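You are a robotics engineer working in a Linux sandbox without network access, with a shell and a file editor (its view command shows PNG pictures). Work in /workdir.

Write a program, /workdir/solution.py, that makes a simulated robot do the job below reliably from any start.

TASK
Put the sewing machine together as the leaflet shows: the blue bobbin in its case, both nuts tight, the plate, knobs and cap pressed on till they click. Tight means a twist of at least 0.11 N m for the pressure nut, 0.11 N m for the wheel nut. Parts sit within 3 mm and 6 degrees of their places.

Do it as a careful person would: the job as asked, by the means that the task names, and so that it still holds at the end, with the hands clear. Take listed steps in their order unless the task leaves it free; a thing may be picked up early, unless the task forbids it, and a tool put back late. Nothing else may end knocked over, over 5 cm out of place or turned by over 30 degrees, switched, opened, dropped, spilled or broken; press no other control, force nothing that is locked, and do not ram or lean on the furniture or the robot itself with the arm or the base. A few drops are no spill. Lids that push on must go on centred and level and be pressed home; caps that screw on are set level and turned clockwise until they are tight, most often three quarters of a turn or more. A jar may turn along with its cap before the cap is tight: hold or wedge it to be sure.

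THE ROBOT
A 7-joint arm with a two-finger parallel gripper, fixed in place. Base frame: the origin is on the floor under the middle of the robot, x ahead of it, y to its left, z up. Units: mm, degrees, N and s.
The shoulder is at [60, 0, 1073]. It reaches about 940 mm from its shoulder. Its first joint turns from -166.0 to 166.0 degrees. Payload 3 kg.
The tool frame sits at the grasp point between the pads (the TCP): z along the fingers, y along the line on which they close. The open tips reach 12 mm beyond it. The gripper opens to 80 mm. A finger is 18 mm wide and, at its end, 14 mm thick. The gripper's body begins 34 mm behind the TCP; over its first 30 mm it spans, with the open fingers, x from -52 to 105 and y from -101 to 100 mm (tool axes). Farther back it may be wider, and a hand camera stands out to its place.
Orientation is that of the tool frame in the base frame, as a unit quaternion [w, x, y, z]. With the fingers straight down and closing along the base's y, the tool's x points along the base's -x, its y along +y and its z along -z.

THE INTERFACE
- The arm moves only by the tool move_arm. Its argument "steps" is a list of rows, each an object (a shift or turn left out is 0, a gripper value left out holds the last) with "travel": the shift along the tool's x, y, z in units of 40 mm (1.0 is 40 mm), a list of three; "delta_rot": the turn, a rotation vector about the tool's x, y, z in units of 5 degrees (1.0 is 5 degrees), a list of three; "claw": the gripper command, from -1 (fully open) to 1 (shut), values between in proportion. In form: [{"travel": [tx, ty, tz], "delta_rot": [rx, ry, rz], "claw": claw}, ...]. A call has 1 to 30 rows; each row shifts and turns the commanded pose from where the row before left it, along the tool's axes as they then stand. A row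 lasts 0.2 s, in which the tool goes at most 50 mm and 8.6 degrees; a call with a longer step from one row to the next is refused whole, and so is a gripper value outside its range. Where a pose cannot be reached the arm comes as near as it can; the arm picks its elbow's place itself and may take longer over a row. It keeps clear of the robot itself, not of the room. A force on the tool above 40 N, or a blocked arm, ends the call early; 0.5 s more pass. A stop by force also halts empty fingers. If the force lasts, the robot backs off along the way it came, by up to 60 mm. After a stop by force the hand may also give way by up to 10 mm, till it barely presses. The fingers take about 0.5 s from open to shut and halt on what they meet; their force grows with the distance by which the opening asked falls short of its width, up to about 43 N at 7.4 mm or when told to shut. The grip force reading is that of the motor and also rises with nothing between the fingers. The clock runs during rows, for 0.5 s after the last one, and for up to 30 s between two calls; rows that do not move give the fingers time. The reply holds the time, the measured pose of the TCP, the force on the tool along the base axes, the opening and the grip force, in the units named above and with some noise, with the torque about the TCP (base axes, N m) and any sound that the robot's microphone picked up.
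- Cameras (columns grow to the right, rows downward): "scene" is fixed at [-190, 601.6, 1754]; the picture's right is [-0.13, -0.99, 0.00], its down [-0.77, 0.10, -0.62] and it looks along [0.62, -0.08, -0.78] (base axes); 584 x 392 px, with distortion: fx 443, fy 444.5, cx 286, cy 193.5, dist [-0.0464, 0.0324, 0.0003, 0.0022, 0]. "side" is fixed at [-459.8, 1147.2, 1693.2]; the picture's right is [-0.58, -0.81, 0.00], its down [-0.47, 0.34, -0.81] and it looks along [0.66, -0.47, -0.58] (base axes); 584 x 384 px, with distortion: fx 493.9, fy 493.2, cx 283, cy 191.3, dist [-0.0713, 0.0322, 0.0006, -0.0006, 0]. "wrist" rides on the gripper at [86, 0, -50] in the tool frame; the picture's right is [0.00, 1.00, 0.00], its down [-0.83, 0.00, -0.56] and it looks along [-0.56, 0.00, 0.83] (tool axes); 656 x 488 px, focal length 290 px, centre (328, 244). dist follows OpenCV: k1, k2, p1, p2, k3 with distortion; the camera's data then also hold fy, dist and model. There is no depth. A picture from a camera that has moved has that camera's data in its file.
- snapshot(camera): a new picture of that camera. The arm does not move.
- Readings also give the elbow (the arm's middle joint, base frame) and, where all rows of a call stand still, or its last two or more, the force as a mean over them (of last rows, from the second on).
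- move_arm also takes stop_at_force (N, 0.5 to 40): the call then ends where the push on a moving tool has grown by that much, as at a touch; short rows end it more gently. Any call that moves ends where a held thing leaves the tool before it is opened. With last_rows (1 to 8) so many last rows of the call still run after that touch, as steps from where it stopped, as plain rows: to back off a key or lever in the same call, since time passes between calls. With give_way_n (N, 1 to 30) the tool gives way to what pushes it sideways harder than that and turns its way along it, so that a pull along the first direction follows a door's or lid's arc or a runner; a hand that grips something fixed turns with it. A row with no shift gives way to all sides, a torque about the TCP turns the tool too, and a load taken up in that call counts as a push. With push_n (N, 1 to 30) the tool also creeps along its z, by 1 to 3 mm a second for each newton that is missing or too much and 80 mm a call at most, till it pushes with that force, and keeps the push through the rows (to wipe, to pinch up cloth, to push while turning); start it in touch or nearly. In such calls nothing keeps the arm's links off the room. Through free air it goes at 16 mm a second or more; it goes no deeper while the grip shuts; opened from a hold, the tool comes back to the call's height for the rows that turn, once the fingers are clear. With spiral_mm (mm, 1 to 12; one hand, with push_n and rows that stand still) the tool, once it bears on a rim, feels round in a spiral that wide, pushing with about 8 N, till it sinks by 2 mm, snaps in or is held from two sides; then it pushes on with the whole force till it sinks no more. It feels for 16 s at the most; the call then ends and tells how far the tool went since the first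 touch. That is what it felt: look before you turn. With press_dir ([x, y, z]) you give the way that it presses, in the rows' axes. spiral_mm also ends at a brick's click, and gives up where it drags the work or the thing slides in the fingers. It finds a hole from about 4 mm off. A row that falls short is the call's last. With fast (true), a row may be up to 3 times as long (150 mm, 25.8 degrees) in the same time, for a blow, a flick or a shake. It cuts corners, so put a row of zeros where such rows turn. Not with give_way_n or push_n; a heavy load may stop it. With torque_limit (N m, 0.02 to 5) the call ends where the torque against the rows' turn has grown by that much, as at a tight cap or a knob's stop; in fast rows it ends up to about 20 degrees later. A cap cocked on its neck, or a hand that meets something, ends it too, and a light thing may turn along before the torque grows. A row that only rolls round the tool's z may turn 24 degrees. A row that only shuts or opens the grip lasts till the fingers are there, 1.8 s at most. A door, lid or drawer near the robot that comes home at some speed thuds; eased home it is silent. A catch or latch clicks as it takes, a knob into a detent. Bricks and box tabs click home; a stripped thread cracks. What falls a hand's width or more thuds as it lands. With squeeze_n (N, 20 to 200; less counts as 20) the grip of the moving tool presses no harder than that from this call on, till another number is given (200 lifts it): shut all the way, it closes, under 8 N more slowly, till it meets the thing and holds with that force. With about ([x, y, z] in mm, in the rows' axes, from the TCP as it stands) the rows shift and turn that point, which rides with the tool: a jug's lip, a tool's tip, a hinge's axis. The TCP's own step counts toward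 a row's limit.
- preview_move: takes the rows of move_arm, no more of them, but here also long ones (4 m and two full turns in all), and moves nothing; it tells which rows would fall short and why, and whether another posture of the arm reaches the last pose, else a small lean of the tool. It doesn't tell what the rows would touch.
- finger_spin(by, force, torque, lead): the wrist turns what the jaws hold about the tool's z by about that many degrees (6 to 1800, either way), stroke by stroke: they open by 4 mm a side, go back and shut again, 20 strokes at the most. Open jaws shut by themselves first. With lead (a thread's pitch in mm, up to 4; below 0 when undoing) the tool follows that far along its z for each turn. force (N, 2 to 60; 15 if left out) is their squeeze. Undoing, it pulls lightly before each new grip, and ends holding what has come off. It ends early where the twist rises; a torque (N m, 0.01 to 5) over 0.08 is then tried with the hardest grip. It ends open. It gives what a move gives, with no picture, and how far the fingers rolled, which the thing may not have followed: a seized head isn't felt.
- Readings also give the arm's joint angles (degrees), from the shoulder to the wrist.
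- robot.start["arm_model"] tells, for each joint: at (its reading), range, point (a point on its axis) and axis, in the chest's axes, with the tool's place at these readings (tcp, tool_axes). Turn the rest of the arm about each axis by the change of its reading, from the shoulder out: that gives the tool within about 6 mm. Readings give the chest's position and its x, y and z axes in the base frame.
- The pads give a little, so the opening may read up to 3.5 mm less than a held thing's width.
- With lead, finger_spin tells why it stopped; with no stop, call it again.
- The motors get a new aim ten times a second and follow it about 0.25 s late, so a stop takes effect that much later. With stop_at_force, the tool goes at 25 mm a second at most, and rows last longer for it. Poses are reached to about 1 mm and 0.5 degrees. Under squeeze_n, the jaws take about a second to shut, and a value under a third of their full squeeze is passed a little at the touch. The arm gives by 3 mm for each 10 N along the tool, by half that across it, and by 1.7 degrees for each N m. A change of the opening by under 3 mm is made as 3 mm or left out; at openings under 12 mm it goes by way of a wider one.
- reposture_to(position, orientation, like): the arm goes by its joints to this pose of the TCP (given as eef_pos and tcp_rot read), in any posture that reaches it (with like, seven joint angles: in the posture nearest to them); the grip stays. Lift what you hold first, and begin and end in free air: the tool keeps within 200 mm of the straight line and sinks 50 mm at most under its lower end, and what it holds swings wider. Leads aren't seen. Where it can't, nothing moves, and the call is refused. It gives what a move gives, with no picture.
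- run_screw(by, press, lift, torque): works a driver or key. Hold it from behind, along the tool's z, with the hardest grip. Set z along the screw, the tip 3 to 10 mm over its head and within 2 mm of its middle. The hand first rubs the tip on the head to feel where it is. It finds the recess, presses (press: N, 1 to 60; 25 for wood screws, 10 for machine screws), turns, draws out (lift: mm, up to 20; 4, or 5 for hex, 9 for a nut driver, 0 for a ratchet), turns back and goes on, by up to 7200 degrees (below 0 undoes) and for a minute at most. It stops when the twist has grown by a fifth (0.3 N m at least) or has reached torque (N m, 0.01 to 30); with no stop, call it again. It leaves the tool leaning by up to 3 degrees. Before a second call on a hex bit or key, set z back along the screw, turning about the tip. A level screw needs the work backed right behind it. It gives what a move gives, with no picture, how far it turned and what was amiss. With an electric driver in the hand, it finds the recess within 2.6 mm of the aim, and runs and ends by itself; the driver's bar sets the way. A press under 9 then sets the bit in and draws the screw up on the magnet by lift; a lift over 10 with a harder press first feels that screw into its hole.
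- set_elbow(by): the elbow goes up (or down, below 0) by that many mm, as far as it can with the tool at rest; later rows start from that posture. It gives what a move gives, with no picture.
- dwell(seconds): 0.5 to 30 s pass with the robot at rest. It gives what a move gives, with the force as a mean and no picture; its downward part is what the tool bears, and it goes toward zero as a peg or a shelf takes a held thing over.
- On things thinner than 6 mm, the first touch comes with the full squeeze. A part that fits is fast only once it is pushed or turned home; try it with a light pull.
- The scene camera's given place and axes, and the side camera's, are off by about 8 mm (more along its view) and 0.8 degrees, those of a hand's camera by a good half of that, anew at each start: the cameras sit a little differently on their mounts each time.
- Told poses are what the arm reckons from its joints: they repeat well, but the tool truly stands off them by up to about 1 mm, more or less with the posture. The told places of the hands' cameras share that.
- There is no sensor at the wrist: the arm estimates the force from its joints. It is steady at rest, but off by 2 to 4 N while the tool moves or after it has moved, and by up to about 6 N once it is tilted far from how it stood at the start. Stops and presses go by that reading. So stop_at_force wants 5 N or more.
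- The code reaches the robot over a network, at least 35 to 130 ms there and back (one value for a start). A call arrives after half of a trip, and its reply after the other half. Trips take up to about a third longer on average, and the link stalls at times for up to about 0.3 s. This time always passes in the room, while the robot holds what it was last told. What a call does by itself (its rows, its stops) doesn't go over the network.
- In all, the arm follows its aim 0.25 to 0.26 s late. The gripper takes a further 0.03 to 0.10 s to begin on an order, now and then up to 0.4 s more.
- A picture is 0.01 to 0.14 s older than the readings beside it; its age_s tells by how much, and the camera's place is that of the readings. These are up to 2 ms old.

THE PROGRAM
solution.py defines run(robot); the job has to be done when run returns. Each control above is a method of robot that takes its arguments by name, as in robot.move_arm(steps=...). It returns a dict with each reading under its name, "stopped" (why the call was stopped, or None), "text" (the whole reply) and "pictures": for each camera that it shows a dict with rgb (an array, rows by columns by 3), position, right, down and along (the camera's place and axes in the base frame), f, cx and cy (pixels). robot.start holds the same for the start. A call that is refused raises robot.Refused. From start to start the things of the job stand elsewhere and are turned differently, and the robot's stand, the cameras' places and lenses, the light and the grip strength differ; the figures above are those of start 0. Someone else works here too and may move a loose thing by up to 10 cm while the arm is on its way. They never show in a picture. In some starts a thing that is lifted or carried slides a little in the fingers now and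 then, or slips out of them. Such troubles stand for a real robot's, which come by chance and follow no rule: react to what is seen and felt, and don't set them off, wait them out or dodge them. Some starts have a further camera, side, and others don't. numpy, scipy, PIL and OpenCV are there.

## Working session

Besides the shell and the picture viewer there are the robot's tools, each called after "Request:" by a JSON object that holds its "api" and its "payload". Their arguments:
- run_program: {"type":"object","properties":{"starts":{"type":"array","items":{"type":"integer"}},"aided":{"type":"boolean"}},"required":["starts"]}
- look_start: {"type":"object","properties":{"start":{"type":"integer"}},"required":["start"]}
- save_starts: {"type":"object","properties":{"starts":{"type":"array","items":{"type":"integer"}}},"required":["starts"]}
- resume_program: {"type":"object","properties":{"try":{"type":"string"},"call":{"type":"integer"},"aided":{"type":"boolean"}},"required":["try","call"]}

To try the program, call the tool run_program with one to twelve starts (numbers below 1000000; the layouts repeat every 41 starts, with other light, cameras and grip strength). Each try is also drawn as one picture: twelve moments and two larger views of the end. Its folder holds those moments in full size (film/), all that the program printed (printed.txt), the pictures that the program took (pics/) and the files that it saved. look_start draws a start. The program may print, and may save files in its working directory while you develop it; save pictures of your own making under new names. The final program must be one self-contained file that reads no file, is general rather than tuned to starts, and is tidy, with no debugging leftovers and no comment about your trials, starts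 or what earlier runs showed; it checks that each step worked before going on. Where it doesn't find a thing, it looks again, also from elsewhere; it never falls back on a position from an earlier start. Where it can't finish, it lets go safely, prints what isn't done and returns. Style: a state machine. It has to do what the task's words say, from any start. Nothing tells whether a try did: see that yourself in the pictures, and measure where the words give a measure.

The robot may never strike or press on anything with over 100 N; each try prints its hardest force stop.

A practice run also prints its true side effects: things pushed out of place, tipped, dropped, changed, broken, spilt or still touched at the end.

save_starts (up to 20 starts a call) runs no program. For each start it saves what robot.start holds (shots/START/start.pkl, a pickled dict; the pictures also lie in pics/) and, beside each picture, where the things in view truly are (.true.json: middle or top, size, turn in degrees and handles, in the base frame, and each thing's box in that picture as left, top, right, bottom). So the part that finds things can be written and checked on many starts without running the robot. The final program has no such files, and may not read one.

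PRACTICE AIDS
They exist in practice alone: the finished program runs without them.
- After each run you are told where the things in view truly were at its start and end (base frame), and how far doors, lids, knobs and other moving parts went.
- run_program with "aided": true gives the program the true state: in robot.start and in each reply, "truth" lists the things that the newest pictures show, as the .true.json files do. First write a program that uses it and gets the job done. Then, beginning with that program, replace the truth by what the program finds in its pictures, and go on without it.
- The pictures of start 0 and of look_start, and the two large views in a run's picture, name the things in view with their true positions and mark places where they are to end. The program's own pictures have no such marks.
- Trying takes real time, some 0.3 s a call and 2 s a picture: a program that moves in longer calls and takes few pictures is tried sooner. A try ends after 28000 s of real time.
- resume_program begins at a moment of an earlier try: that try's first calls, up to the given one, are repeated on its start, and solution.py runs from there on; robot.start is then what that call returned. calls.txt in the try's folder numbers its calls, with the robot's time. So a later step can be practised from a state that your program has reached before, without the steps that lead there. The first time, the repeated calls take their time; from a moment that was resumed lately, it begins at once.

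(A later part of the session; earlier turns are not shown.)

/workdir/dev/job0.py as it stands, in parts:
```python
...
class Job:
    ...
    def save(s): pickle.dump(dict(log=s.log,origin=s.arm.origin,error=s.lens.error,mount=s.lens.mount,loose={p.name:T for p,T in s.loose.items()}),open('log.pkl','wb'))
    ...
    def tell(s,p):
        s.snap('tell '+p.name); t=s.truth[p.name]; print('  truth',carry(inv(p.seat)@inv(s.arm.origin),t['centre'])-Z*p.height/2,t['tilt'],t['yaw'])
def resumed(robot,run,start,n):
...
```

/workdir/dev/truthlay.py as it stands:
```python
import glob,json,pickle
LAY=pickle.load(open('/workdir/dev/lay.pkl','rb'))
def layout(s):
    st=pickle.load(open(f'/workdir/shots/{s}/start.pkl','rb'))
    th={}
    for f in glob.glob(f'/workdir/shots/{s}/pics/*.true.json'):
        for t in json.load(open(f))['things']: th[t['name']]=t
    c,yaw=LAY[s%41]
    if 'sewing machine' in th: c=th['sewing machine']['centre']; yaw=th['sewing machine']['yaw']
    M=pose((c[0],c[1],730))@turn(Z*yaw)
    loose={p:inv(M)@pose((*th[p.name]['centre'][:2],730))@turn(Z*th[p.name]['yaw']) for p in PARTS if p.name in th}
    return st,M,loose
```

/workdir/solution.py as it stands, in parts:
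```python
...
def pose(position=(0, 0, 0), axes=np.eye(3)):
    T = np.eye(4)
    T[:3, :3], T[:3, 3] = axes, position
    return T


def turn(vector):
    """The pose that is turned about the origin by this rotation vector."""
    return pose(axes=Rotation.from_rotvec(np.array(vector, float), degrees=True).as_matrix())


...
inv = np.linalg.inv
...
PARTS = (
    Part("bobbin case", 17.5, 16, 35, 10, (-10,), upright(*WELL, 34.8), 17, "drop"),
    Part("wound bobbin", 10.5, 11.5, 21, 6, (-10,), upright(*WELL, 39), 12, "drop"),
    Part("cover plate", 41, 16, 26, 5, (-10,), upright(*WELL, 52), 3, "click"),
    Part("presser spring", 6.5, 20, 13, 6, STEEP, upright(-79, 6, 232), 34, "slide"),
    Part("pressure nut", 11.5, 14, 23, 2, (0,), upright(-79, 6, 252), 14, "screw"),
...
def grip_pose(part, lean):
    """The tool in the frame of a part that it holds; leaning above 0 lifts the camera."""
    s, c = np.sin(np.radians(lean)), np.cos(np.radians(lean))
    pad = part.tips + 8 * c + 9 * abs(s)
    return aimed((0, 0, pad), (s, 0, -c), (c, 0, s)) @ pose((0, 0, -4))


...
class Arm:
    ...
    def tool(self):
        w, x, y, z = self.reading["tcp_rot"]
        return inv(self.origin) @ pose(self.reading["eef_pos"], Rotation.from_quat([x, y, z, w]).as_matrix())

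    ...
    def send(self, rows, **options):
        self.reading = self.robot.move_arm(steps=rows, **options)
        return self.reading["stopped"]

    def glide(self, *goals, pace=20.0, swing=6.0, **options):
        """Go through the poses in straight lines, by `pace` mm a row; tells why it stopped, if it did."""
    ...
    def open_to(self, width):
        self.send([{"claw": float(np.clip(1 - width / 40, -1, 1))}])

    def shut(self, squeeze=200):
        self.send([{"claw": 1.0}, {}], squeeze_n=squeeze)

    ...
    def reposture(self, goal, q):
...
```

```bash
cd /workdir && cat dev/job0.py dev/p4.py dev/lib.py dev/pr.sh
```

```text
np.set_printoptions(suppress=True,precision=2,linewidth=200)
import pickle
OUTLOOKS = (
    ((0, -120, 540), (0, -30, 0), (0, -1, 0)),
    ((-190, -110, 420), (-170, -30, 0), (-1, -0.3, 0)),
    ((-110, -230, 330), (-30, -20, 60), (0, 1, 0)),
    ((130, -230, 330), (40, -20, 60), (0, 1, 0)),
    ((220, -100, 420), (190, -20, 0), (1, -0.3, 0)),
    ((30, -10, 440), (10, -20, 0), (0, 1, 0)),
    ((20, -200, 340), (20, -60, 55), (0, -1, 0)),
)
class Job:
    def __init__(s,robot):
        s.robot=robot; s.arm=Arm(robot); s.lens=Lens(robot.start['pictures']['wrist'],s.arm.tool); s.loose={}; s.done=[]; s.log=[]; s.truth={}
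    def obstacles(s,but=None):
        return MACHINE+ROOM+[o for p in s.done for o in solids_of(p,p.seat)]+[o for p,T in s.loose.items() if p is not but for o in solids_of(p,T)]
    def snap(s,name=''):
        s.arm.send([{}]); d=s.robot.snapshot(camera='wrist'); pic=d['pictures']['wrist']
        for t in d.get('truth') or []: s.truth[t['name']]=t
        s.log.append(dict(name=name,pic=pic,tcp=np.array(s.arm.reading['eef_pos']),opening=s.arm.opening,aim=s.arm.aim,truth=d.get('truth')))
        return s.lens.settle(View(pic,np.array(s.arm.reading['eef_pos']),s.arm.opening),s.arm.origin)
    def choose(s,tracks,balls,obstacles,least=3,extra=0):
        room=np.min([np.minimum(tool_gap(tracks[:,k],balls,obstacles),tool_gap(tracks[:,k],HAND,[TABLE])) for k in range(tracks.shape[1])],0)
        free=np.flatnonzero(room>least)
        if not len(free): return None
        i,q,c=s.arm.kinematics.follow(tracks[free],obstacles+[TABLE])
        if not len(i): return None
        i=free[i]; c=c+(np.maximum(15-room[i],0)/6)**2+np.broadcast_to(extra,len(tracks))[i]+(np.abs(q-s.arm.joints)*(1,1,1,1,.6,.6,.3)).max(1)/150
        k=c.argmin(); return c[k],tracks[i[k]],q[k]
    def look(s,eye,target,up,name=''):
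        rolls=np.array([0,20,-20,45,-45,90,-90,180]); ahead=unit(np.subtract(target,eye))
        tools=np.array([[s.lens.tool_for(eye,target,carry(turn(ahead*r),up))] for r in rolls])
        w=s.choose(tools,np.vstack([HAND,fingers(s.arm.opening)]),s.obstacles(),20,np.abs(rolls)/12)
        if w is None: print('no way to look',eye); return None
        s.arm.travel(w[1][0],w[2],s.obstacles()+[TABLE]); return s.snap(name)
    def find(s):
        sc,T=max((spot_machine(View(p),s.arm.kinematics.shoulder) for p in s.robot.start['pictures'].values()),key=lambda b:b[0])
        s.arm.work_in(T); views=[s.look(*OUTLOOKS[0],name='survey')]
        sc,T=spot_machine(s.lens.settle(views[0],np.eye(4)),carry(s.arm.origin,s.arm.kinematics.shoulder))
        s.arm.work_in(calibrate(views,s.lens,T)[0])
        views+=[v for v in (s.look(*o,name='survey') for o in OUTLOOKS[1:]) if v]
        o,n,m=calibrate(views,s.lens,s.arm.origin); s.arm.work_in(o)
        print('machine',o[:3,3],turn_of(o)[2].round(2),n,m.round(2),s.lens.error,'t',s.arm.reading['time'])
    def true_pose(s,p):
        t=s.truth[p.name]; T=inv(s.arm.origin)@pose(t['centre'])@turn(Z*t['yaw']); T[2,3]=0; return T
    def save(s): pickle.dump(dict(log=s.log,origin=s.arm.origin,error=s.lens.error,mount=s.lens.mount,loose={p.name:T for p,T in s.loose.items()}),open('log.pkl','wb'))
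    def note(s,tag,p=None,hold=None):
        r=s.arm.reading; extra=[l for l in r['text'].split('\n') if l.split(':')[0] not in ('time','eef_pos','tcp_rot','ft_force','mean force','ft_torque','grip_width','gripper_force','joint angles','elbow','chest position','chest axes',"joints allow a turn about the tool's z of")]
        o=f"  {tag} t{r['time']} w{r['grip_width']} g{r['gripper_force']}"
        if p is not None:
            D=inv(p.seat)@s.arm.tool@hold; o+=f" at{D[:3,3]} ax{D[:2,2]*57.3} F{s.arm.force@p.seat[:3,:3]} T{s.arm.torque@p.seat[:3,:3]}"
        print(o,[e[:150] for e in extra],[k for k in r if k not in ('time','eef_pos','tcp_rot','ft_force','mean force','ft_torque','grip_width','gripper_force','joint angles','elbow','chest position','chest axes',"joints allow a turn about the tool's z of",'text','stopped','pictures','truth','taken')])
    def place_way(s,p,hold):
        yaws=np.arange(0,360,15) if p.leans!=(-10,) else None
        G=inv(hold)
        if yaws is None: yaws=[180-np.degrees(np.arctan2(G[1,0],G[0,0]))]
        tr=np.array([[p.seat@pose(Z*h)@turn(Z*y)@G for h in (p.entry+40,p.entry,0 if p.fixing!='drop' else 9)] for y in yaws])
        if p.name=='wheel nut': tr=np.array([[p.seat@pose(Z*h)@turn(Z*(y+a))@G for h,a in ((p.entry+40,0),(p.entry,0),(0,-22),(0,-45),(0,-22),(0,0),(0,22),(0,45))] for y in yaws])
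        return s.choose(tr,HAND,s.obstacles(p))
    def pick(s,p,leans=None):
        A=s.arm; T=s.loose[p]; ways=[]
        for k,lean in enumerate(leans or p.leans):
            G=grip_pose(p,lean); tr=np.array([[T@pose(Z*h)@turn(Z*y)@G for h in (55,25,0)] for y in (np.arange(0,360,15) if p.radius!=41 else (0,180))])
            w=s.choose(tr,np.vstack([HAND,fingers(p.width+14)]),s.obstacles(p)); w2=s.place_way(p,inv(G))
            if w and w2: ways.append((w[0]+w2[0]+k,lean,w))
        _,lean,w=min(ways,key=lambda w:w[0]); print(p.name,'lean',lean,w[2])
        A.open_to(p.width+14); A.travel(w[1][0],w[2],s.obstacles()+[TABLE])
        T2,sc=fit_outline([s.snap('hover '+p.name)],p,T,(10,10,0,0,0,10*(p.radius==41))); print('  fit',(T2-T)[:2,3],round(sc,2))
        g=T2@inv(T)@w[1][2]; assert sc>.3
        st=A.glide(pose(Z*20)@g,pace=15); st=A.glide(g,pace=5,stop_at_force=10); s.note('down')
        v=s.snap('open '+p.name); T3,sc=fit_outline([v],p,T2,(2,2,0,0,0,2*(p.radius==41))); print('  fit2',(inv(T2)@T3)[:3,3],round(sc,2))
        A.shut(); s.note('shut'); v=s.snap('shut '+p.name); T3,sc=fit_outline([v],p,T2,(2,2,0,0,0,2*(p.radius==41))); hold=inv(v.tool)@T3
        print('  fit3',(inv(T2)@T3)[:3,3],round(sc,2),'hold',hold[:3,3],'nominal',inv(grip_pose(p,lean))[:3,3]); s.log[-1]['T']=T3
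        A.glide(pose(Z*15)@g,pace=5); s.note('lift1'); A.glide(pose(Z*55)@g,pace=10); s.note('lift'); del s.loose[p]
        A.load=np.array([[*carry(hold,Z*p.height/2),np.hypot(p.radius,p.height/2)]])
        s.check(p,hold,'lifted'); return hold
    def check(s,p,hold,tag):
        v=s.snap(tag+' '+p.name); s.log[-1]['hold']=hold
        F=pose(carry(v.tool,(0,0,0)),v.tool[:3,:3]); T,sc=fit_outline([v],p,v.tool@hold,(2,2,2,0,0,0))
        print('  ',tag,(inv(v.tool)@T-hold)[:3,3],round(sc,2),'w',s.arm.opening)
    def bring(s,p,hold):
        A=s.arm; w=s.place_way(p,hold); A.travel(w[1][0],w[2],s.obstacles()+[TABLE]); print('  posture',w[2],A.joints); s.check(p,hold,'brought')
        base=pose(-p.seat[:3,2]*(p.entry+40))@w[1][0]
        return lambda h,a=0: p.seat@pose(Z*h)@turn(Z*a)@inv(p.seat)@base
    def leave(s,p,at,extra=8):
        A=s.arm; A.open_to(p.width+extra); s.note('open'); A.load=np.zeros((0,4)); s.snap('released '+p.name)
        st=A.glide(pose(p.seat[:3,2]*40)@A.aim,pace=10); assert not st,st; s.done.append(p); s.snap('left '+p.name)
        t=s.truth.get(p.name); print('  truth',carry(inv(p.seat)@inv(A.origin),t['centre'])-Z*p.height/2,t['tilt'],t['yaw'])
    def fetch(s,p,leans=None):
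        for attempt in range(5):
            s.loose[p]=s.true_pose(p); s.arm.load=np.zeros((0,4))
            hold=s.pick(p,leans)
            if s.arm.opening>p.width-5:
                at=s.bring(p,hold)
                if s.arm.opening>p.width-5: return hold,at
            s.snap('lost'); print('  LOST',s.truth[p.name])
        raise Trouble('lost')
    def tell(s,p):
        s.snap('tell '+p.name); t=s.truth[p.name]; print('  truth',carry(inv(p.seat)@inv(s.arm.origin),t['centre'])-Z*p.height/2,t['tilt'],t['yaw'])
def resumed(robot,run,start,n):
    D=pickle.load(open(f'/workdir/runs/{run}/log.pkl','rb')); st=pickle.load(open(f'/workdir/shots/{start}/start.pkl','rb'))
    now=robot.start; robot.start=st; J=Job(robot); J.lens.mount=D['mount']; J.lens.error=D['error']; J.arm.work_in(D['origin'])
    J.arm.send([{}]); J.arm.aim=J.arm.tool; J.done=list(PARTS[:n])
    for l in D['log']:
        for t in l['truth'] or []: J.truth[t['name']]=t
    J.loose={p:J.true_pose(p) for p in PARTS[n:]}
    return J
def run(robot):
    J=resumed(robot,'012_start29',29,7); A=J.arm
    try:
      for p in PARTS[7:]:
        hold,at=J.fetch(p,(35,) if p.name in('wheel nut','hand wheel') else None); N=lambda t:J.note(t,p,hold)
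        A.glide(at(p.entry+7),pace=12); N('entry')
        A.glide(at(-4),pace=2,stop_at_force=8); N('in')
        if p.fixing=='click':
            A.glide(at(-12),pace=1,stop_at_force=33); N('press')
        if p.fixing=='screw':
            h=(inv(p.seat)@A.tool@hold)[2,3]-.5; print(inv(p.seat)@at(0)); a=0
            for k in range(40):
                st=A.glide(*[at(h+(b-a)/360,b) for b in np.arange(a-7.5,-45.1,-7.5)],swing=8,torque_limit=0.6); N('turn'); h-=(a+45)/360
                if k%6==0: J.tell(p)
                if st: break
                A.open_to(p.width+8); A.glide(*[at(h,b) for b in np.arange(-37.5,45.1,7.5)],swing=8); a=45
                A.shut(); 
                if k%6==0: N('regrip'); print(A.joints)
        J.leave(p,at)
    finally: J.save()
import glob as _g, sys, pickle, json, time
for _f in sorted(_g.glob('/workdir/src/[a-y]_*.py')): exec(compile(open(_f).read(),_f,'exec'))
sys.path.insert(0,'/workdir/dev'); from mont import mont
exec(open('/workdir/dev/truthlay.py').read())
np.set_printoptions(suppress=True,precision=2,linewidth=200)
def load(run):
    D=pickle.load(open(f'/workdir/runs/{run}/log.pkl','rb'))
    lens=Lens.__new__(Lens); lens.mount=D['mount']; lens.error=D['error']; V=[]
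    for l in D['log']:
        v=lens.settle(View(l['pic'],l['tcp'],l['opening']),D['origin']); v.name=l['name']; v.log=l; V.append(v)
    return D,lens,V
BY={p.name:p for p in PARTS}
def u8(x): return np.clip(x,0,255).astype(np.uint8)
def crop(v,P,half,size=300):
    c=v.project(P); r=half*290/norm(P-v.eye); g=np.linspace(-r,r,size); gx,gy=np.meshgrid(g,g)
    im=u8(cv2.remap(v.rgb,(gx+c[0]).astype(np.float32),(gy+c[1]).astype(np.float32),cv2.INTER_CUBIC))
    return im,(lambda uv:(uv-c+r)*(size-1)/(2*r))
def show(v,p,T,solids=(),size=300,zoom=1.4):
    im,f=crop(v,carry(T,Z*p.height/2),max(p.radius,p.height/2)*zoom+3,size)
    pts,_=outline(p,carry(inv(T),v.eye)); W=carry(T,pts); W=W[v.sees(W,solids)]
    for u in f(v.project(W)): cv2.circle(im,(int(round(u[0])),int(round(u[1]))),1,(255,0,255),-1)
    return im
grep -v -E "^  (down|open|fit2|lift1|lift )" $1/printed.txt | sed -e 's/ \[\] \[\]$//' -e "s/; the commanded pose now lies on the row's line, as far along as the tool got//" -e "s/the force on the tool changed by as much as was asked/force/" -e "s/ \['stopped in row [0-9]*'\]//" | cut -c1-260
```

```bash
cd /workdir && sh dev/pr.sh runs/013_start29 | cut -c1-200 | head -120; head -60 runs/013_start29/calls.txt | cut -c1-200; wc -l runs/013_start29/calls.txt
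```

```text
hand wheel lean 35 [11.26 62.34  7.92 58.39 18.11 84.57 41.72]
  fit [0.05 0.38] 0.57
  shut t482.4 w33.8 g25.1
  fit3 [-0.18 -0.3   0.  ] 0.5 hold [-16.9    0.06  27.33] nominal [-16.47  -0.    27.52]
   lifted [ 0.39  0.01 -0.06] 0.52 w 33.8
  posture [  7.64  56.07   3.96  60.56  29.12 121.72 -97.42] [  6.5  56.1   6.2  60.6  27.7 121.3 -96.4]
   brought [ 0.52 -0.06 -0.01] 0.58 w 33.8
  entry t494.1 w33.8 g25.4 at[ 0.43 -0.15 52.58] ax[0.07 0.02] F[-6.3  -2.48 -1.2 ] T[ 0.08  0.01 -0.04]
  in t500.9 w33.8 g25.3 at[-0.27  0.01 -0.81] ax[0.07 0.02] F[-7.7  -2.76  1.06] T[ 0.   -0.11  0.07] ["stopped in row 29: force"]
  truth [-0.21  0.22 -0.93] 90 -135.0
wheel nut lean 35 [  9.62  20.48   1.85 137.29  45.19  47.14  28.81]
  fit [-0.4  -0.03] 0.42
  shut t520.1 w31.0 g24.7
  fit3 [ 0.24 -0.24  0.  ] 0.44 hold [-7.81 -0.12 15.26] nominal [-7.87 -0.   15.24]
   lifted [ 0.25  0.08 -0.21] 0.53 w 31.0
  posture [   9.17   38.96    0.83   87.24   35.81   98.73 -126.76] [   6.9   39.     3.7   87.6   34.6   98.  -126.1]
   brought [ 0.36  0.   -0.1 ] 0.63 w 31.0
  entry t534.2 w31.0 g24.7 at[ 0.24  0.36 17.11] ax[-0.07  0.03] F[-3.5  -1.84 -1.13] T[ 0.16 -0.04 -0.14]
  in t536.7 w31.0 g25.1 at[-0.26 -0.01  7.28] ax[-0.07  0.03] F[-1.8  -0.64 -0.07] T[-0.18  0.04  0.03] ["stopped in row 9: force"]
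[[-0.79  0.26 -0.55  2.27]
 [ 0.21  0.97  0.15 -0.53]
 [ 0.57  0.   -0.82 16.99]
 [ 0.    0.    0.    1.  ]]
  turn t538.5 w31.0 g24.9 at[-0.34  0.21  6.93] ax[-0.02  0.11] F[ 0.1  -3.04 -0.21] T[-0.04  0.04  0.05]
  truth [-0.21  0.25  6.51] 90 -135.0
  regrip t545.1 w31.0 g24.8 at[-0.2  -0.34  6.58] ax[0.05 0.  ] F[ 0.7  -5.09 -0.7 ] T[-0.02  0.08 -0.14]
[   0.    24.7   11.6  114.7   55.4   74.  -172.6]
  turn t548.1 w31.0 g25.0 at[-0.39  0.2   6.3 ] ax[ 0.18 -0.07] F[-2.1  -0.36 -2.05] T[-0.06 -0.28 -0.01]
  turn t556.6 w31.0 g24.9 at[ 0.02 -0.04  6.02] ax[ 0.18 -0.2 ] F[-2.2  -2.97 -4.81] T[-0.07 -0.07 -0.16]
  turn t566.6 w31.0 g25.1 at[ 0.29 -0.38  6.38] ax[ 0.28 -0.23] F[-6.1  -3.4  -1.84] T[-0.01 -0.16 -0.06]
  turn t575.4 w31.0 g25.4 at[ 0.54 -1.43  6.94] ax[ 0.08 -0.04] F[-1.1  -4.1  -1.55] T[-0.11 -0.05  0.09]
  turn t584.2 w31.0 g24.5 at[ 0.68 -1.45  5.74] ax[ 0.29 -0.22] F[-5.5  -6.72 -3.6 ] T[-0.08 -0.36 -0.05]
  turn t593.3 w31.0 g24.9 at[ 1.06 -1.77  6.17] ax[ 0.35 -0.09] F[-4.1  -6.44 -4.59] T[ 0.17 -0.18 -0.04]
  truth [-0.21  0.24  5.09] 90 45.0
  regrip t600.5 w31.0 g24.7 at[1.9  0.82 6.72] ax[ 0.05 -0.09] F[-0.8   3.18 -1.49] T[-0.04  0.17 -0.03]
[  -8.4   25.3   20.7  115.3   52.3   71.6 -171. ]
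  turn t603.5 w31.0 g24.8 at[ 1.05 -1.99  6.52] ax[ 0.36 -0.08] F[-6.1  -7.92 -1.97] T[ 0.29 -0.23  0.02]
  turn t612.5 w31.0 g25.3 at[ 0.96 -2.41  6.66] ax[ 0.35 -0.09] F[-1.7  -1.56 -3.39] T[-0.28  0.19 -0.05]
  turn t622.5 w31.0 g25.2 at[ 1.62 -3.15  6.15] ax[0.16 0.28] F[ -4.4  -11.1   -2.89] T[ 0.06  0.02 -0.04]
  turn t631.3 w31.0 g25.8 at[ 1.44 -3.11  6.44] ax[0.39 0.11] F[ -5.4  -12.23  -1.33] T[0.16 0.12 0.05]
  turn t640.5 w31.0 g25.1 at[ 1.84 -3.74  6.09] ax[0.39 0.11] F[ -7.3  -14.57  -2.68] T[ 0.03  0.2  -0.09]
  turn t649.8 w31.0 g24.7 at[ 2.08 -4.06  6.93] ax[0.23 0.19] F[ -6.4  -13.01  -0.27] T[ 0.09 -0.21 -0.02]
  truth [-0.21 -0.46  2.97] 90 -135.0
  regrip t656.5 w30.8 g24.9 at[3.67 1.33 6.35] ax[-0.21 -0.14] F[ 0.4   5.73 -1.91] T[ 0.12  0.18 -0.09]
[ -22.8   28.6   36.7  115.9   45.6   67.1 -166.9]
  turn t659.6 w31.0 g25.1 at[ 2.14 -4.52  6.02] ax[0.39 0.11] F[ -7.9  -10.61  -1.97] T[-0.14 -0.1   0.06]
  turn t668.8 w30.8 g25.2 at[ 2.1  -4.89  6.52] ax[0.5  0.15] F[ -8.6  -13.58  -0.55] T[-0.05  0.27 -0.11]
  turn t678.4 w30.8 g24.9 at[ 2.5  -4.92  6.51] ax[0.49 0.21] F[ -8.5  -15.98  -1.83] T[0.05 0.15 0.12]
  turn t687.3 w30.8 g25.4 at[ 3.63 -6.91  6.37] ax[0.34 0.24] F[ -6.9  -18.6   -1.89] T[-0.2   0.33  0.08]
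  turn t696.5 w31.1 g24.8 at[ 2.62 -6.    6.72] ax[0.39 0.3 ] F[ -8.4  -14.    -0.55] T[-0.09  0.3   0.09]
  turn t705.7 w31.0 g25.1 at[ 3.34 -6.83  6.58] ax[0.33 0.23] F[-11.3  -20.01  -2.03] T[ 0.05 -0.25  0.  ]
  truth [-0.21 -0.47  1.56] 90 45.0
  regrip t712.9 w30.8 g25.7 at[5.69 1.9  6.5 ] ax[ 0.02 -0.1 ] F[-1.4  11.52 -1.21] T[ 0.04 -0.13 -0.13]
[ -31.5   32.    46.4  116.7   40.1   63.7 -163.4]
  turn t716.0 w31.0 g25.1 at[ 3.31 -6.9   6.44] ax[0.47 0.49] F[-13.9  -16.69  -2.25] T[-0.2   0.08  0.18]
  turn t725.6 w30.8 g25.0 at[ 3.84 -7.55  6.64] ax[0.33 0.52] F[-14.1  -19.87  -3.02] T[ 0.    0.1  -0.06]
  turn t734.9 w30.6 g25.3 at[ 4.27 -7.59  7.01] ax[0.6  0.41] F[-14.9  -20.93  -1.82] T[-0.02  0.23  0.21]
  turn t744.1 w30.8 g24.8 at[ 4.13 -7.22  6.65] ax[0.37 0.36] F[-14.8  -18.95  -0.83] T[-0.01 -0.16  0.01]
  turn t753.3 w30.8 g25.0 at[ 4.76 -7.98  6.78] ax[0.26 0.51] F[-20.4  -19.94   0.02] T[-0.17 -0.02  0.23]
  turn t762.3 w30.6 g25.0 at[ 5.13 -7.58  7.  ] ax[0.32 0.36] F[-18.9  -17.04  -0.76] T[-0.24  0.25  0.17]
  truth [-0.21  0.95  1.56] 90 45.0
  regrip t769.5 w30.8 g25.6 at[6.29 2.72 6.79] ax[ 0.06 -0.02] F[-6.4  11.24 -1.92] T[ 0.47 -0.04 -0.37]
[ -36.5   34.7   52.1  117.3   36.2   61.5 -161. ]
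  turn t772.6 w30.8 g24.2 at[ 4.91 -7.54  6.51] ax[0.38 0.43] F[-14.8  -17.33  -2.18] T[-0.36  0.    0.16]
  turn t782.5 w0.0 g17.1 at[14.66 -6.22 14.56] ax[0.38 0.66] F[-2.   -2.97  0.57] T[-0.03 -0.02 -0.01] ['stopped in row 12: the held thing left the tool; the commanded pose is now the measured one']
  truth [-0.21  1.66  2.26] 90 -135.0
empty bobbin lean 0 [ 80.78  32.43  -2.87 117.2    3.04  30.44  93.75]
  fit [-0.09  0.6 ] 0.63
  shut t802.0 w19.8 g24.7
  fit3 [ 1.  -0.4  0. ] 0.52 hold [-1.42 -0.05 14.59] nominal [ 0. -0. 14.]
   lifted [ 0.88  0.18 -0.4 ] 0.64 w 19.8
  posture [ 40.73   0.04  -3.22 123.62   0.07  56.34  22.28] [ 41.1   0.   -3.5 123.6   0.1  56.5  22.6]
   brought [ 1.11 -0.05 -0.46] 0.68 w 19.8
  entry t815.5 w19.8 g25.1 at[ 0.15  0.17 20.7 ] ax[0.01 0.1 ] F[-1.55  1.56  0.3 ] T[-0.23 -0.21  0.11]
  in t817.6 w19.8 g25.0 at[ 0.15  0.17 12.8 ] ax[0.01 0.1 ] F[-1.13  0.99  1.5 ] T[-0.13  0.06  0.14] ["stopped in row 7: force"]
  truth [-176.92   16.95 -180.96] 90 -13.0
thread reel lean 30 [ 37.77   6.13  -5.83 153.75  19.57  48.71  12.14]
  fit [-0.06  0.63] 0.67
  shut t834.6 w29.5 g24.9
  fit3 [ 0.3  -0.18  0.  ] 0.47 hold [-18.27   0.14  35.04] nominal [-17.71  -0.    34.68]
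   lifted [ 0.86  0.01 -0.33] 0.54 w 29.5
  posture [ 42.91  -9.06  -2.14 130.25  35.17  50.78  94.86] [ 42.7  -9.3  -1.9 130.4  35.3  50.6  94.9]
   brought [ 0.27  0.03 -0.18] 0.64 w 29.5
  entry t847.5 w29.5 g25.2 at[-0.23 -0.35 64.  ] ax[-0.01 -0.06] F[-0.57  0.57 -0.2 ] T[-0.11  0.08  0.08]
  in t856.1 w29.5 g24.6 at[ 2.28 -0.79  0.61] ax[ 0.14 -0.16] F[ 3.61  1.62 -0.3 ] T[-0.17  0.08  0.11] ["stopped in row 4: force"]
  truth [ 1.62 -0.8   0.09] 0 -60.0
reel cap lean 0 [  9.13  30.18  -0.01 121.41   0.01  28.41  60.12]
  fit [0.62 0.05] 0.51
  shut t873.8 w25.4 g25.2
  fit3 [-0.   0.4  0. ] 0.33 hold [-0.47 -0.09 13.99] nominal [ 0. -0. 14.]
   lifted [ 0.44 -0.   -0.29] 0.43 w 25.4
  posture [ 36.99  -2.28  10.28 121.65   0.48  60.66 -43.12] [ 31.7  -2.4  15.6 121.7   0.7  60.6 -42.9]
   brought [-0.74 -0.04  0.5 ] 0.36 w 25.4
  entry t886.6 w25.4 g25.2 at[-0.46 -0.1  19.6 ] ax[-0.13 -0.18] F[-1.55  1.42  1.3 ] T[-0.11 -0.06  0.04]
  in t889.7 w25.4 g24.5 at[1.67 0.01 2.2 ] ax[-0.13 -0.07] F[2.33 0.21 3.1 ] T[-0.23  0.14  0.12] ["stopped in row 12: force"]
  press t893.4 w25.6 g24.5 at[ 1.6   0.17 -1.3 ] ax[-0.13 -0.41] F[ 2.9 -2.9 21.6] T[-0.36  0.06  0.08] ['heard: snap'] ['heard']
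  truth [ 3.04 -0.8   0.59] 0 -31.0
1 1.5 s reposture_to
2 2.9 s reposture_to
3 3.7 s move_arm
4 3.8 s snapshot
5 6.2 s reposture_to
6 7.0 s move_arm
7 7.2 s snapshot
8 9.4 s reposture_to
9 11.6 s reposture_to
10 15.6 s move_arm
11 16.5 s move_arm
12 16.6 s snapshot
13 21.0 s move_arm
14 23.2 s reposture_to
15 25.2 s reposture_to
16 27.3 s reposture_to
17 30.8 s move_arm
18 31.6 s move_arm
19 31.8 s snapshot
20 33.8 s reposture_to
21 35.8 s reposture_to
22 37.8 s reposture_to
23 38.6 s move_arm
24 38.7 s snapshot
25 42.3 s reposture_to
26 43.1 s move_arm
27 43.3 s snapshot
28 45.2 s reposture_to
29 48.9 s reposture_to
30 50.0 s reposture_to
31 50.9 s move_arm
32 51.1 s snapshot
33 52.9 s move_arm
34 54.0 s reposture_to
35 57.7 s reposture_to
36 59.6 s reposture_to
37 60.4 s move_arm
38 60.6 s snapshot
39 61.9 s move_arm
40 63.3 s move_arm
41 64.2 s move_arm
42 64.3 s snapshot
43 65.6 s move_arm
44 66.4 s move_arm
45 66.5 s snapshot
46 67.8 s move_arm
47 69.4 s move_arm
48 70.3 s move_arm
49 70.4 s snapshot
50 71.3 s move_arm
51 71.4 s snapshot
52 72.7 s move_arm
53 76.4 s reposture_to
54 80.0 s reposture_to
55 80.9 s move_arm
56 81.0 s snapshot
57 82.3 s move_arm
58 83.8 s move_arm
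59 84.6 s move_arm
60 84.7 s snapshot
543 runs/013_start29/calls.txt
```

View /workdir/start0/pics/000_scene.png

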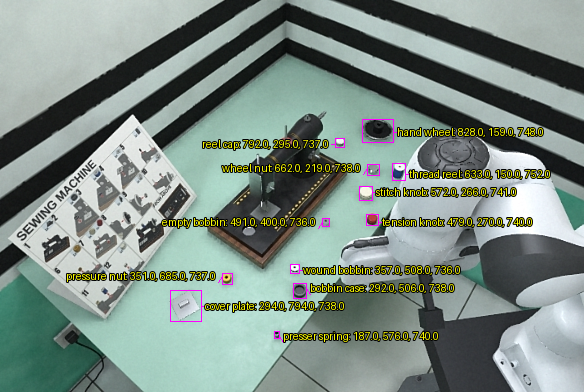

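```bash
cd /workdir && ls runs/013_start29 runs/013_start29/film | head -40; awk '$2>533 && $2<550' runs/013_start29/calls.txt; grep -n -i -E "pressure nut|spin|rolled" runs/012_start29/printed.txt | cut -c1-400; awk '/finger_spin/' runs/012_start29/calls.txt
```

```text
runs/013_start29:
calls.txt
film
film.png
log.pkl
pics
printed.txt
solution.py

runs/013_start29/film:
00_0s.png
01_23s.png
02_60s.png
03_82s.png
04_118s.png
05_147s.png
06_209s.png
07_370s.png
08_508s.png
09_631s.png
10_821s.png
11_898s.png
328 534.2 s move_arm
329 536.7 s move_arm
330 538.5 s move_arm
331 539.4 s move_arm
332 539.5 s snapshot
333 540.6 s move_arm
334 543.8 s move_arm
335 545.1 s move_arm
336 548.1 s move_arm
337 549.3 s move_arm
73:pressure nut lean 0 [ 81.28  15.99   0.22 148.47  -0.23  15.54  57.72]
86:  spin t273.7 w35.5 g0.1 at[0.37 0.48 6.1 ] ax[ 0.32 -0.84] F[-1.06  0.92  0.7 ] T[-0.08 -0.29  0.09] ['fingers rolled: 720.0', 'strokes: 5'] ['fingers rolled', 'strokes']
88:  spin t322.1 w35.5 g0.0 at[0.53 0.42 4.1 ] ax[ 0.2  -0.61] F[ 0.07  2.33 -0.8 ] T[-0.12 -0.25 -0.1 ] ['fingers rolled: 720.0', 'strokes: 5'] ['fingers rolled', 'strokes']
90:  spin t369.2 w35.5 g0.1 at[0.84 0.82 2.2 ] ax[-0.47 -1.1 ] F[-1.2   2.05 -0.7 ] T[-0.13 -0.3   0.14] ['fingers rolled: 720.0', 'strokes: 5'] ['fingers rolled', 'strokes']
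192 273.7 s finger_spin
195 322.1 s finger_spin
198 369.2 s finger_spin
```

```bash
cd /workdir && cat > dev/p5.py <<'EOF'
def run(robot):
    J=resumed(robot,'013_start29',29,8); A=J.arm; p=PARTS[8]
    hold=inv(grip_pose(p,35)); hold[:3,3]=(-7.6,-0.1,15.2)
    D=inv(p.seat)@A.tool@hold; h=D[2,3]-0.3; print(D)
    yaw=np.degrees(np.arctan2(D[1,0],D[0,0]))
    at=lambda h,a: p.seat@pose(Z*h)@turn(Z*(yaw+a))@inv(hold)
    def wrench(n=3):
        F=[];T=[]
        for _ in range(n):
            A.send([{}]); F.append(A.force); T.append(A.torque+np.cross(A.tool[:3,3]-p.seat[:3,3],A.force)/1000)
        return np.array(F)@p.seat[:3,:3],np.array(T)@p.seat[:3,2]
    def where():
        D=inv(p.seat)@A.tool@hold; return f"{D[:3,3]} a{(np.degrees(np.arctan2(D[1,0],D[0,0]))-yaw+180)%360-180:.1f}"
    a=0; q0=None
    try:
      for k in range(34):
        st=A.glide(*[at(h+(b-a)/360,b) for b in np.arange(a-7.5,-45.1,-7.5)],swing=8,torque_limit=0.3)
        w=where(); F1,T1=wrench(); D=inv(p.seat)@A.aim@hold; b=(np.degrees(np.arctan2(D[1,0],D[0,0]))-yaw+180)%360-180; h-=(a-b)/360
        heard=A.reading.get('heard')
        A.open_to(p.width+8); F2,T2=wrench()
        print(k,f'h{h:.2f}',w,'F',F1.mean(0)-F2.mean(0),'T',T1,T2,'twist',round(T1.mean()-T2.mean(),3),(st or '')[:70],heard or '')
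        A.glide(*[at(h,c) for c in np.linspace(b,45,14)[1:]],swing=8); a=45
        w=where()
        if q0 is None: q0=A.joints
        A.reposture(at(h,45),q0); print('   back',w,'sync',where(),A.joints,A.reading['time'])
        A.shut(20)
        if k%4==0 or k>20: J.tell(p)
    finally: J.save()
EOF
cat src/[a-y]_*.py dev/job0.py dev/p5.py > solution.py
```

```text
(no output)
```

Request:
{"api": "resume_program", "payload": {"try": "013_start29", "call": 329, "aided": true}}

```text
start 29: the program ran to its end; ended at 1067 s after 413 calls; force stops 0; side effects: sewing stop is still touched; picture: runs/014_start29/film.png
truly, at the start (base frame, mm): bobbin case middle [111.0, 360.0, 738.0], turned -5.0 degrees; wound bobbin middle [43.0, 579.0, 736.0], turned 116.0 degrees; presser spring middle [17.0, 494.0, 740.0], turned 130.0 degrees; hand wheel middle [698.0, 269.0, 748.0], turned 89.0 degrees; thread reel middle [304.0, 189.0, 752.0], turned 18.0 degrees; empty bobbin middle [185.0, 579.0, 736.0], turned -3.0 degrees; cover plate middle [147.0, 722.0, 738.0], turned -73.0 degrees; pressure nut middle [124.0, 432.0, 737.0], turned -156.0 degrees; tension knob middle [230.0, 372.0, 740.0], turned -144.0 degrees; stitch knob middle [441.0, 73.0, 741.0], turned -133.0 degrees; wheel nut middle [464.0, 153.0, 738.0], turned 49.0 degrees; reel cap middle [626.0, 91.0, 737.0], turned -171.0 degrees; sewing machine middle [403.0, 410.0, 872.0], turned -45.0 degrees
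truly, at the end (base frame, mm): presser spring middle [351.0, 470.0, 972.0], turned 120.0 degrees; hand wheel middle [530.0, 283.0, 930.0], turned -135.0 degrees; thread reel middle [304.0, 189.0, 752.0], turned 18.0 degrees; empty bobbin middle [185.0, 579.0, 736.0], turned -3.0 degrees; cover plate middle [286.0, 510.0, 790.0], turned 135.0 degrees; pressure nut middle [352.0, 470.0, 989.0], turned -164.0 degrees; tension knob middle [323.0, 437.0, 895.0], turned 135.0 degrees; stitch knob middle [451.0, 296.0, 855.0], turned 134.0 degrees; wheel nut middle [549.0, 264.0, 930.0], turned -135.0 degrees; reel cap middle [626.0, 91.0, 737.0], turned -171.0 degrees; sewing machine middle [403.0, 410.0, 872.0], turned -45.0 degrees
.9 -172.4] 936.7
  truth [-0.21  0.24 -0.56] 90 -135.0
26 h0.95 [-0.67  0.78  1.53] a-44.8 F [-0.07 -1.03  2.83] T [ 0.   -0.   -0.02] [-0.    0.    0.01] twist -0.01  
   back [0.02 0.48 1.25] a45.1 sync [0.03 0.28 1.18] a44.7 [  -0.4   24.    12.6  115.9   55.8   72.9 -172.5] 952.9
  truth [-0.21  0.24 -0.56] 90 -135.0
27 h0.74 [-0.73  0.51  1.1 ] a-32.5 F [-0.03 -0.24 -0.38] T [-0.19 -0.18 -0.18] [-0.09 -0.09 -0.09] twist -0.097 stopped in row 11: the torque grew by the amount asked; the commanded  
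   back [0.16 0.49 0.96] a45.7 sync [-0.9   0.52  0.95] a45.2 [  -1.3   24.3   13.5  115.9   55.8   72.9 -172.8] 969.4
  truth [-0.21  0.24 -0.56] 90 -135.0
28 h0.49 [-0.64  0.61  1.24] a-44.8 F [0.67 0.28 0.05] T [-0.07 -0.09 -0.12] [-0.18 -0.17 -0.18] twist 0.084  
   back [0.48 0.27 0.89] a45.0 sync [-0.25  0.24  0.67] a44.9 [  -0.7   24.1   13.   115.9   55.7   72.9 -172.5] 986.1
  truth [-0.21  0.24 -0.56] 90 -135.0
29 h0.36 [-0.01 -0.07  0.6 ] a-0.9 F [-1.17  0.17  0.78] T [-0.34 -0.34 -0.32] [-0.25 -0.25 -0.25] twist -0.077 stopped in row 8: the torque grew by the amount asked; the commanded p 
   back [0.31 0.67 0.68] a44.9 sync [-0.49  0.6   0.47] a44.9 [  -0.3   24.1   12.5  115.9   55.8   72.9 -172.5] 1001.6
  truth [-0.21  0.24 -0.56] 90 -135.0
30 h0.11 [-0.34  0.54  0.75] a-44.8 F [-0.2  -2.43  0.83] T [0.05 0.03 0.02] [-0.25 -0.24 -0.24] twist 0.275  
   back [ 0.74 -0.11  0.61] a45.1 sync [-0.65 -0.01  0.25] a45.0 [  -0.2   24.1   12.4  115.8   55.9   73.  -172.7] 1018.2
  truth [-0.21  0.24 -0.56] 90 -135.0
31 h-0.14 [-0.66  1.04  0.33] a-45.2 F [0.07 4.41 0.02] T [0.2  0.19 0.19] [0.06 0.06 0.06] twist 0.135  
   back [ 0.99 -0.31 -0.24] a45.1 sync [ 0.7  -0.73 -0.04] a45.2 [   0.7   24.1   11.5  115.7   56.3   73.4 -173. ] 1035.1
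  truth [-0.21  0.24 -0.56] 90 -135.0
32 h-0.19 [-0.57 -0.05 -0.03] a27.0 F [ 0.33 -0.21  0.17] T [0.03 0.04 0.03] [0.08 0.09 0.09] twist -0.05 stopped in row 3: the torque grew by the amount asked; the commanded p 
   back [-0.61  0.37  0.18] a45.0 sync [-0.51 -0.48 -0.52] a45.0 [   0.2   24.    12.2  115.8   55.9   73.  -172.7] 1049.4
  truth [-0.21  0.24 -0.56] 90 -135.0
33 h-0.35 [ 0.09 -0.15  0.19] a-11.4 F [ 0.2  -0.33 -0.19] T [-0.27 -0.24 -0.23] [-0.14 -0.15 -0.15] twist -0.097 stopped in row 8: the torque grew by the amount asked; the commanded p 
   back [-0.19  0.26  0.1 ] a45.0 sync [ 0.09 -0.53 -0.11] a44.9 [   0.9   24.1   11.3  115.7   56.3   73.5 -172.7] 1065.1
  truth [-0.21  0.24 -0.56] 90 -135.0
```

```bash
cd /workdir && cut -c1-190 runs/014_start29/printed.txt | head -80
```

```text
[[-0.97 -0.26 -0.   -0.38]
 [ 0.26 -0.97 -0.   -0.02]
 [-0.   -0.    1.    7.52]
 [ 0.    0.    0.    1.  ]]
0 h7.10 [-0.2   0.33  7.18] a-45.0 F [-0.43  0.14  0.09] T [0.14 0.17 0.18] [0.16 0.16 0.16] twist 0.002  
   back [0.72 0.43 6.9 ] a45.1 sync [-0.57  0.69  6.9 ] a44.9 [   0.4   24.5   11.1  115.    55.7   73.9 -172.7] 550.0
  truth [-0.21 -0.46  7.21] 90 -135.0
1 h6.85 [-0.15 -0.01  6.69] a-45.0 F [ 1.67 -1.27 -1.74] T [-0.23 -0.24 -0.23] [-0.34 -0.33 -0.34] twist 0.102  
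   back [0.23 0.08 7.25] a44.9 sync [-0.78  0.26  7.18] a45.1 [  -1.    24.7   12.7  115.    55.2   73.4 -172.5] 565.9
2 h6.60 [-0.28  0.63  6.9 ] a-45.0 F [0.47 0.24 0.05] T [0.06 0.07 0.08] [-0.    0.02 -0.  ] twist 0.065  
   back [-0.55  0.44  6.89] a45.1 sync [-0.54  0.37  6.68] a44.9 [  -0.6   24.6   12.3  115.    55.2   73.6 -172.4] 580.6
3 h6.35 [-0.27  0.22  6.48] a-44.8 F [ 0.33 -0.42 -0.47] T [-0.15 -0.15 -0.15] [-0.13 -0.15 -0.12] twist -0.019  
   back [0.36 0.23 6.9 ] a45.2 sync [-0.93  0.24  6.61] a45.0 [  -0.1   24.6   11.8  115.1   55.7   73.6 -172.7] 595.6
4 h6.10 [-0.52  0.56  6.13] a-44.9 F [ 0.43  0.28 -0.14] T [-0.13 -0.11 -0.11] [-0.11 -0.1  -0.11] twist -0.011  
   back [0.41 0.11 7.11] a45.2 sync [-0.47  0.24  6.26] a45.0 [   0.3   24.6   11.3  114.9   55.6   73.9 -172.7] 610.7
  truth [-0.21 -0.46  5.8 ] 90 -135.0
5 h5.85 [-0.08  0.21  5.91] a-45.0 F [ 0.03 -0.54 -0.35] T [-0.03 -0.04 -0.03] [-0.03 -0.03 -0.02] twist -0.008  
   back [0.07 0.43 5.84] a45.4 sync [-0.16  0.46  5.98] a45.1 [  -1.    24.5   12.7  115.3   55.5   73.3 -172.7] 626.4
6 h5.60 [-0.19  0.08  5.55] a-45.0 F [ 0.4  -3.44 -2.31] T [-0.22 -0.21 -0.22] [-0.16 -0.13 -0.15] twist -0.069  
   back [-0.02 -0.36  5.98] a45.2 sync [-0.33 -0.34  5.84] a44.9 [  -0.4   24.5   12.2  115.1   55.4   73.4 -172.5] 641.8
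7 h5.35 [-0.08  0.21  5.21] a-45.0 F [ 2.47 -1.79 -0.71] T [0.11 0.09 0.1 ] [-0.03 -0.02 -0.04] twist 0.128  
   back [0.45 0.07 6.05] a45.3 sync [-0.68  0.37  6.05] a45.0 [   0.3   24.4   11.3  115.2   55.8   73.6 -172.8] 656.6
8 h5.10 [-0.44  0.25  5.13] a-45.1 F [ 0.1  -0.28 -0.14] T [-0.12 -0.13 -0.12] [-0.09 -0.11 -0.12] twist -0.019  
   back [0.33 0.43 5.56] a45.3 sync [0.02 0.42 5.42] a45.1 [  -1.1   24.3   12.9  115.5   55.5   73.1 -172.6] 671.7
  truth [-0.21  0.24  5.09] 90 -135.0
9 h4.85 [-0.15 -0.05  4.99] a-45.3 F [ 1.2  -5.09 -0.23] T [-0.2  -0.18 -0.18] [-0.24 -0.25 -0.24] twist 0.058  
   back [0.38 0.58 4.91] a45.3 sync [-0.25  0.04  4.77] a45.1 [  -0.4   24.5   12.2  115.2   55.5   73.6 -172.7] 687.8
10 h4.60 [-0.24  0.19  4.16] a-45.0 F [ 1.43 -3.68 -2.4 ] T [-0.08 -0.08 -0.07] [-0.07 -0.09 -0.09] twist 0.01  
   back [-0.16  0.84  4.77] a45.2 sync [-0.25  0.02  3.92] a45.1 [   0.6   24.4   11.3  115.2   55.9   73.8 -172.9] 703.3
11 h4.35 [-0.07  0.08  4.08] a-44.8 F [ 0.9  -2.78 -1.46] T [-0.16 -0.15 -0.15] [-0.14 -0.14 -0.14] twist -0.016  
   back [0.16 0.35 3.93] a45.1 sync [-0.01  0.44  3.85] a44.8 [  -0.9   24.4   12.9  115.5   55.5   73.2 -172.4] 718.1
12 h4.10 [-0.05 -0.27  3.64] a-44.8 F [ 1.47 -3.61 -2.19] T [-0.08 -0.08 -0.08] [-0.1  -0.11 -0.1 ] twist 0.022  
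   back [0.15 0.37 4.42] a45.1 sync [-0.37  0.1   4.14] a45.0 [  -0.3   24.4   12.2  115.3   55.5   73.5 -172.6] 734.2
  truth [-0.21  0.24  3.68] 90 -135.0
13 h3.85 [-0.13  0.11  3.71] a-45.2 F [ 0.53 -3.68 -1.74] T [-0.13 -0.13 -0.13] [-0.2  -0.2  -0.19] twist 0.065  
   back [-0.31  0.52  4.21] a45.4 sync [-0.49  0.26  3.64] a45.0 [  -1.4   24.5   13.4  115.4   55.4   73.1 -172.6] 750.7
14 h3.60 [-0.09  0.47  3.65] a-45.2 F [ 0.   -0.21 -0.07] T [0.06 0.06 0.07] [0.08 0.08 0.09] twist -0.021  
   back [-0.02  0.09  4.  ] a45.2 sync [-0.11  0.09  3.86] a45.0 [  -0.8   24.3   12.8  115.4   55.3   73.2 -172.5] 765.7
15 h3.44 [-0.2   0.02  3.43] a-12.3 F [ 0.07 -0.99  0.1 ] T [-0.04 -0.03 -0.05] [-0.01 -0.02 -0.02] twist -0.023 stopped in row 9: the torque grew by the amount asked; the commanded p 
   back [ 0.04 -0.17  3.85] a45.3 sync [-0.05 -0.1   3.64] a45.1 [  -0.9   24.5   12.9  115.3   55.3   73.3 -172.7] 781.3
16 h3.19 [ 0.   -0.14  3.08] a-44.9 F [ 1.7  -5.23 -0.8 ] T [-0.05 -0.05 -0.05] [-0.01 -0.02 -0.01] twist -0.032  
   back [0.31 0.34 3.71] a45.0 sync [-0.49 -0.12  3.14] a45.0 [   0.4   24.4   11.5  115.4   56.    73.7 -172.8] 796.5
  truth [-0.21  0.24  2.26] 90 -135.0
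17 h2.94 [-0.48  0.44  2.73] a-45.1 F [ 0.43 -3.11 -2.12] T [-0.08 -0.08 -0.08] [-0.07 -0.07 -0.06] twist -0.011  
   back [0.15 0.55 3.5 ] a45.0 sync [ 0.03 -0.24  3.01] a44.9 [   0.2   24.3   11.8  115.4   55.8   73.5 -172.6] 812.8
18 h2.84 [-0.9  -0.19  2.79] a8.6 F [ 0.1  -0.33 -0.28] T [-0.18 -0.18 -0.16] [-0.15 -0.14 -0.15] twist -0.029 stopped in row 6: the torque grew by the amount asked; the commanded p 
   back [0.06 0.03 3.5 ] a45.2 sync [-0.23  0.13  3.28] a45.1 [  -1.1   24.4   13.1  115.4   55.3   73.2 -172.6] 827.0
19 h2.59 [-0.04 -0.1   2.8 ] a-45.1 F [ 1.53 -5.37  0.29] T [-0.15 -0.14 -0.14] [-0.15 -0.15 -0.15] twist 0.006  
   back [0.15 0.04 2.94] a45.2 sync [ 0.06 -0.03  3.01] a45.0 [  -0.7   24.2   12.8  115.7   55.8   73.  -172.5] 842.5
20 h2.34 [-0.46  0.67  2.66] a-45.1 F [ 0.23  0.31 -0.26] T [-0.18 -0.17 -0.17] [-0.15 -0.16 -0.16] twist -0.014  
   back [-0.18  0.7   3.16] a45.1 sync [ 0.02 -0.01  2.02] a44.9 [  -0.4   24.1   12.5  115.8   55.9   72.9 -172.6] 857.3
  truth [-0.21  0.24  0.85] 90 -135.0
21 h2.09 [-0.3   0.15  1.67] a-45.3 F [ 1.1  -4.48 -2.4 ] T [-0.13 -0.13 -0.14] [-0.04 -0.05 -0.04] twist -0.085  
   back [0.39 0.75 2.09] a45.3 sync [-0.73  0.26  2.3 ] a45.2 [   0.5   24.2   11.5  115.7   56.3   73.4 -173. ] 874.0
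  truth [-0.21  0.24  0.85] 90 -135.0
22 h1.84 [-0.22  0.03  1.81] a-44.9 F [ 0.67  0.21 -0.12] T [0.02 0.04 0.03] [0.05 0.05 0.04] twist -0.015  
   back [-0.3   0.11  2.16] a45.1 sync [-0.29 -0.    2.16] a44.9 [  -0.9   24.2   13.   115.8   55.8   73.  -172.5] 889.6
  truth [-0.21  0.24  0.85] 90 45.0
23 h1.59 [-0.43  0.29  2.02] a-45.0 F [ 0.23 -3.06  1.98] T [-0.21 -0.21 -0.21] [-0.27 -0.26 -0.26] twist 0.053  
   back [0.33 0.26 1.74] a45.2 sync [-0.76  0.29  2.02] a45.1 [  -0.4   24.1   12.6  115.8   55.8   72.9 -172.8] 905.3
  truth [-0.21 -0.47  0.14] 90 45.0
24 h1.34 [-0.39  0.31  1.81] a-45.1 F [ 0.33  0.05 -0.05] T [-0.19 -0.2  -0.19] [-0.17 -0.17 -0.17] twist -0.028  
   back [0.35 0.27 1.66] a45.0 sync [-0.65  0.34  1.73] a45.0 [  -0.3   24.2   12.4  115.7   55.8   73.1 -172.7] 921.6
  truth [-0.21  0.24 -0.56] 90 -135.0
25 h1.20 [-0.01 -0.03  1.38] a-3.3 F [ 0.17 -0.71 -0.47] T [-0.21 -0.22 -0.22] [-0.14 -0.14 -0.14] twist -0.075 stopped in row 8: the torque grew by the amount asked; the commanded p 
   back [-0.11  0.87  1.96] a45.1 sync [ 0.05 -0.46  0.96] a44.9 [  -0.9   24.2   13.2  115.7   55.6   72.9 -172.4] 936.7
  truth [-0.21  0.24 -0.56] 90 -135.0
26 h0.95 [-0.67  0.78  1.53] a-44.8 F [-0.07 -1.03  2.83] T [ 0.   -0.   -0.02] [-0.    0.    0.01] twist -0.01  
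   back [0.02 0.48 1.25] a45.1 sync [0.03 0.28 1.18] a44.7 [  -0.4   24.    12.6  115.9   55.8   72.9 -172.5] 952.9
  truth [-0.21  0.24 -0.56] 90 -135.0
27 h0.74 [-0.73  0.51  1.1 ] a-32.5 F [-0.03 -0.24 -0.38] T [-0.19 -0.18 -0.18] [-0.09 -0.09 -0.09] twist -0.097 stopped in row 11: the torque grew by the amount asked; the commanded  
   back [0.16 0.49 0.96] a45.7 sync [-0.9   0.52  0.95] a45.2 [  -1.3   24.3   13.5  115.9   55.8   72.9 -172.8] 969.4
  truth [-0.21  0.24 -0.56] 90 -135.0
28 h0.49 [-0.64  0.61  1.24] a-44.8 F [0.67 0.28 0.05] T [-0.07 -0.09 -0.12] [-0.18 -0.17 -0.18] twist 0.084  
   back [0.48 0.27 0.89] a45.0 sync [-0.25  0.24  0.67] a44.9 [  -0.7   24.1   13.   115.9   55.7   72.9 -172.5] 986.1
  truth [-0.21  0.24 -0.56] 90 -135.0
29 h0.36 [-0.01 -0.07  0.6 ] a-0.9 F [-1.17  0.17  0.78] T [-0.34 -0.34 -0.32] [-0.25 -0.25 -0.25] twist -0.077 stopped in row 8: the torque grew by the amount asked; the commanded p 
   back [0.31 0.67 0.68] a44.9 sync [-0.49  0.6   0.47] a44.9 [  -0.3   24.1   12.5  115.9   55.8   72.9 -172.5] 1001.6
  truth [-0.21  0.24 -0.56] 90 -135.0
30 h0.11 [-0.34  0.54  0.75] a-44.8 F [-0.2  -2.43  0.83] T [0.05 0.03 0.02] [-0.25 -0.24 -0.24] twist 0.275  
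```

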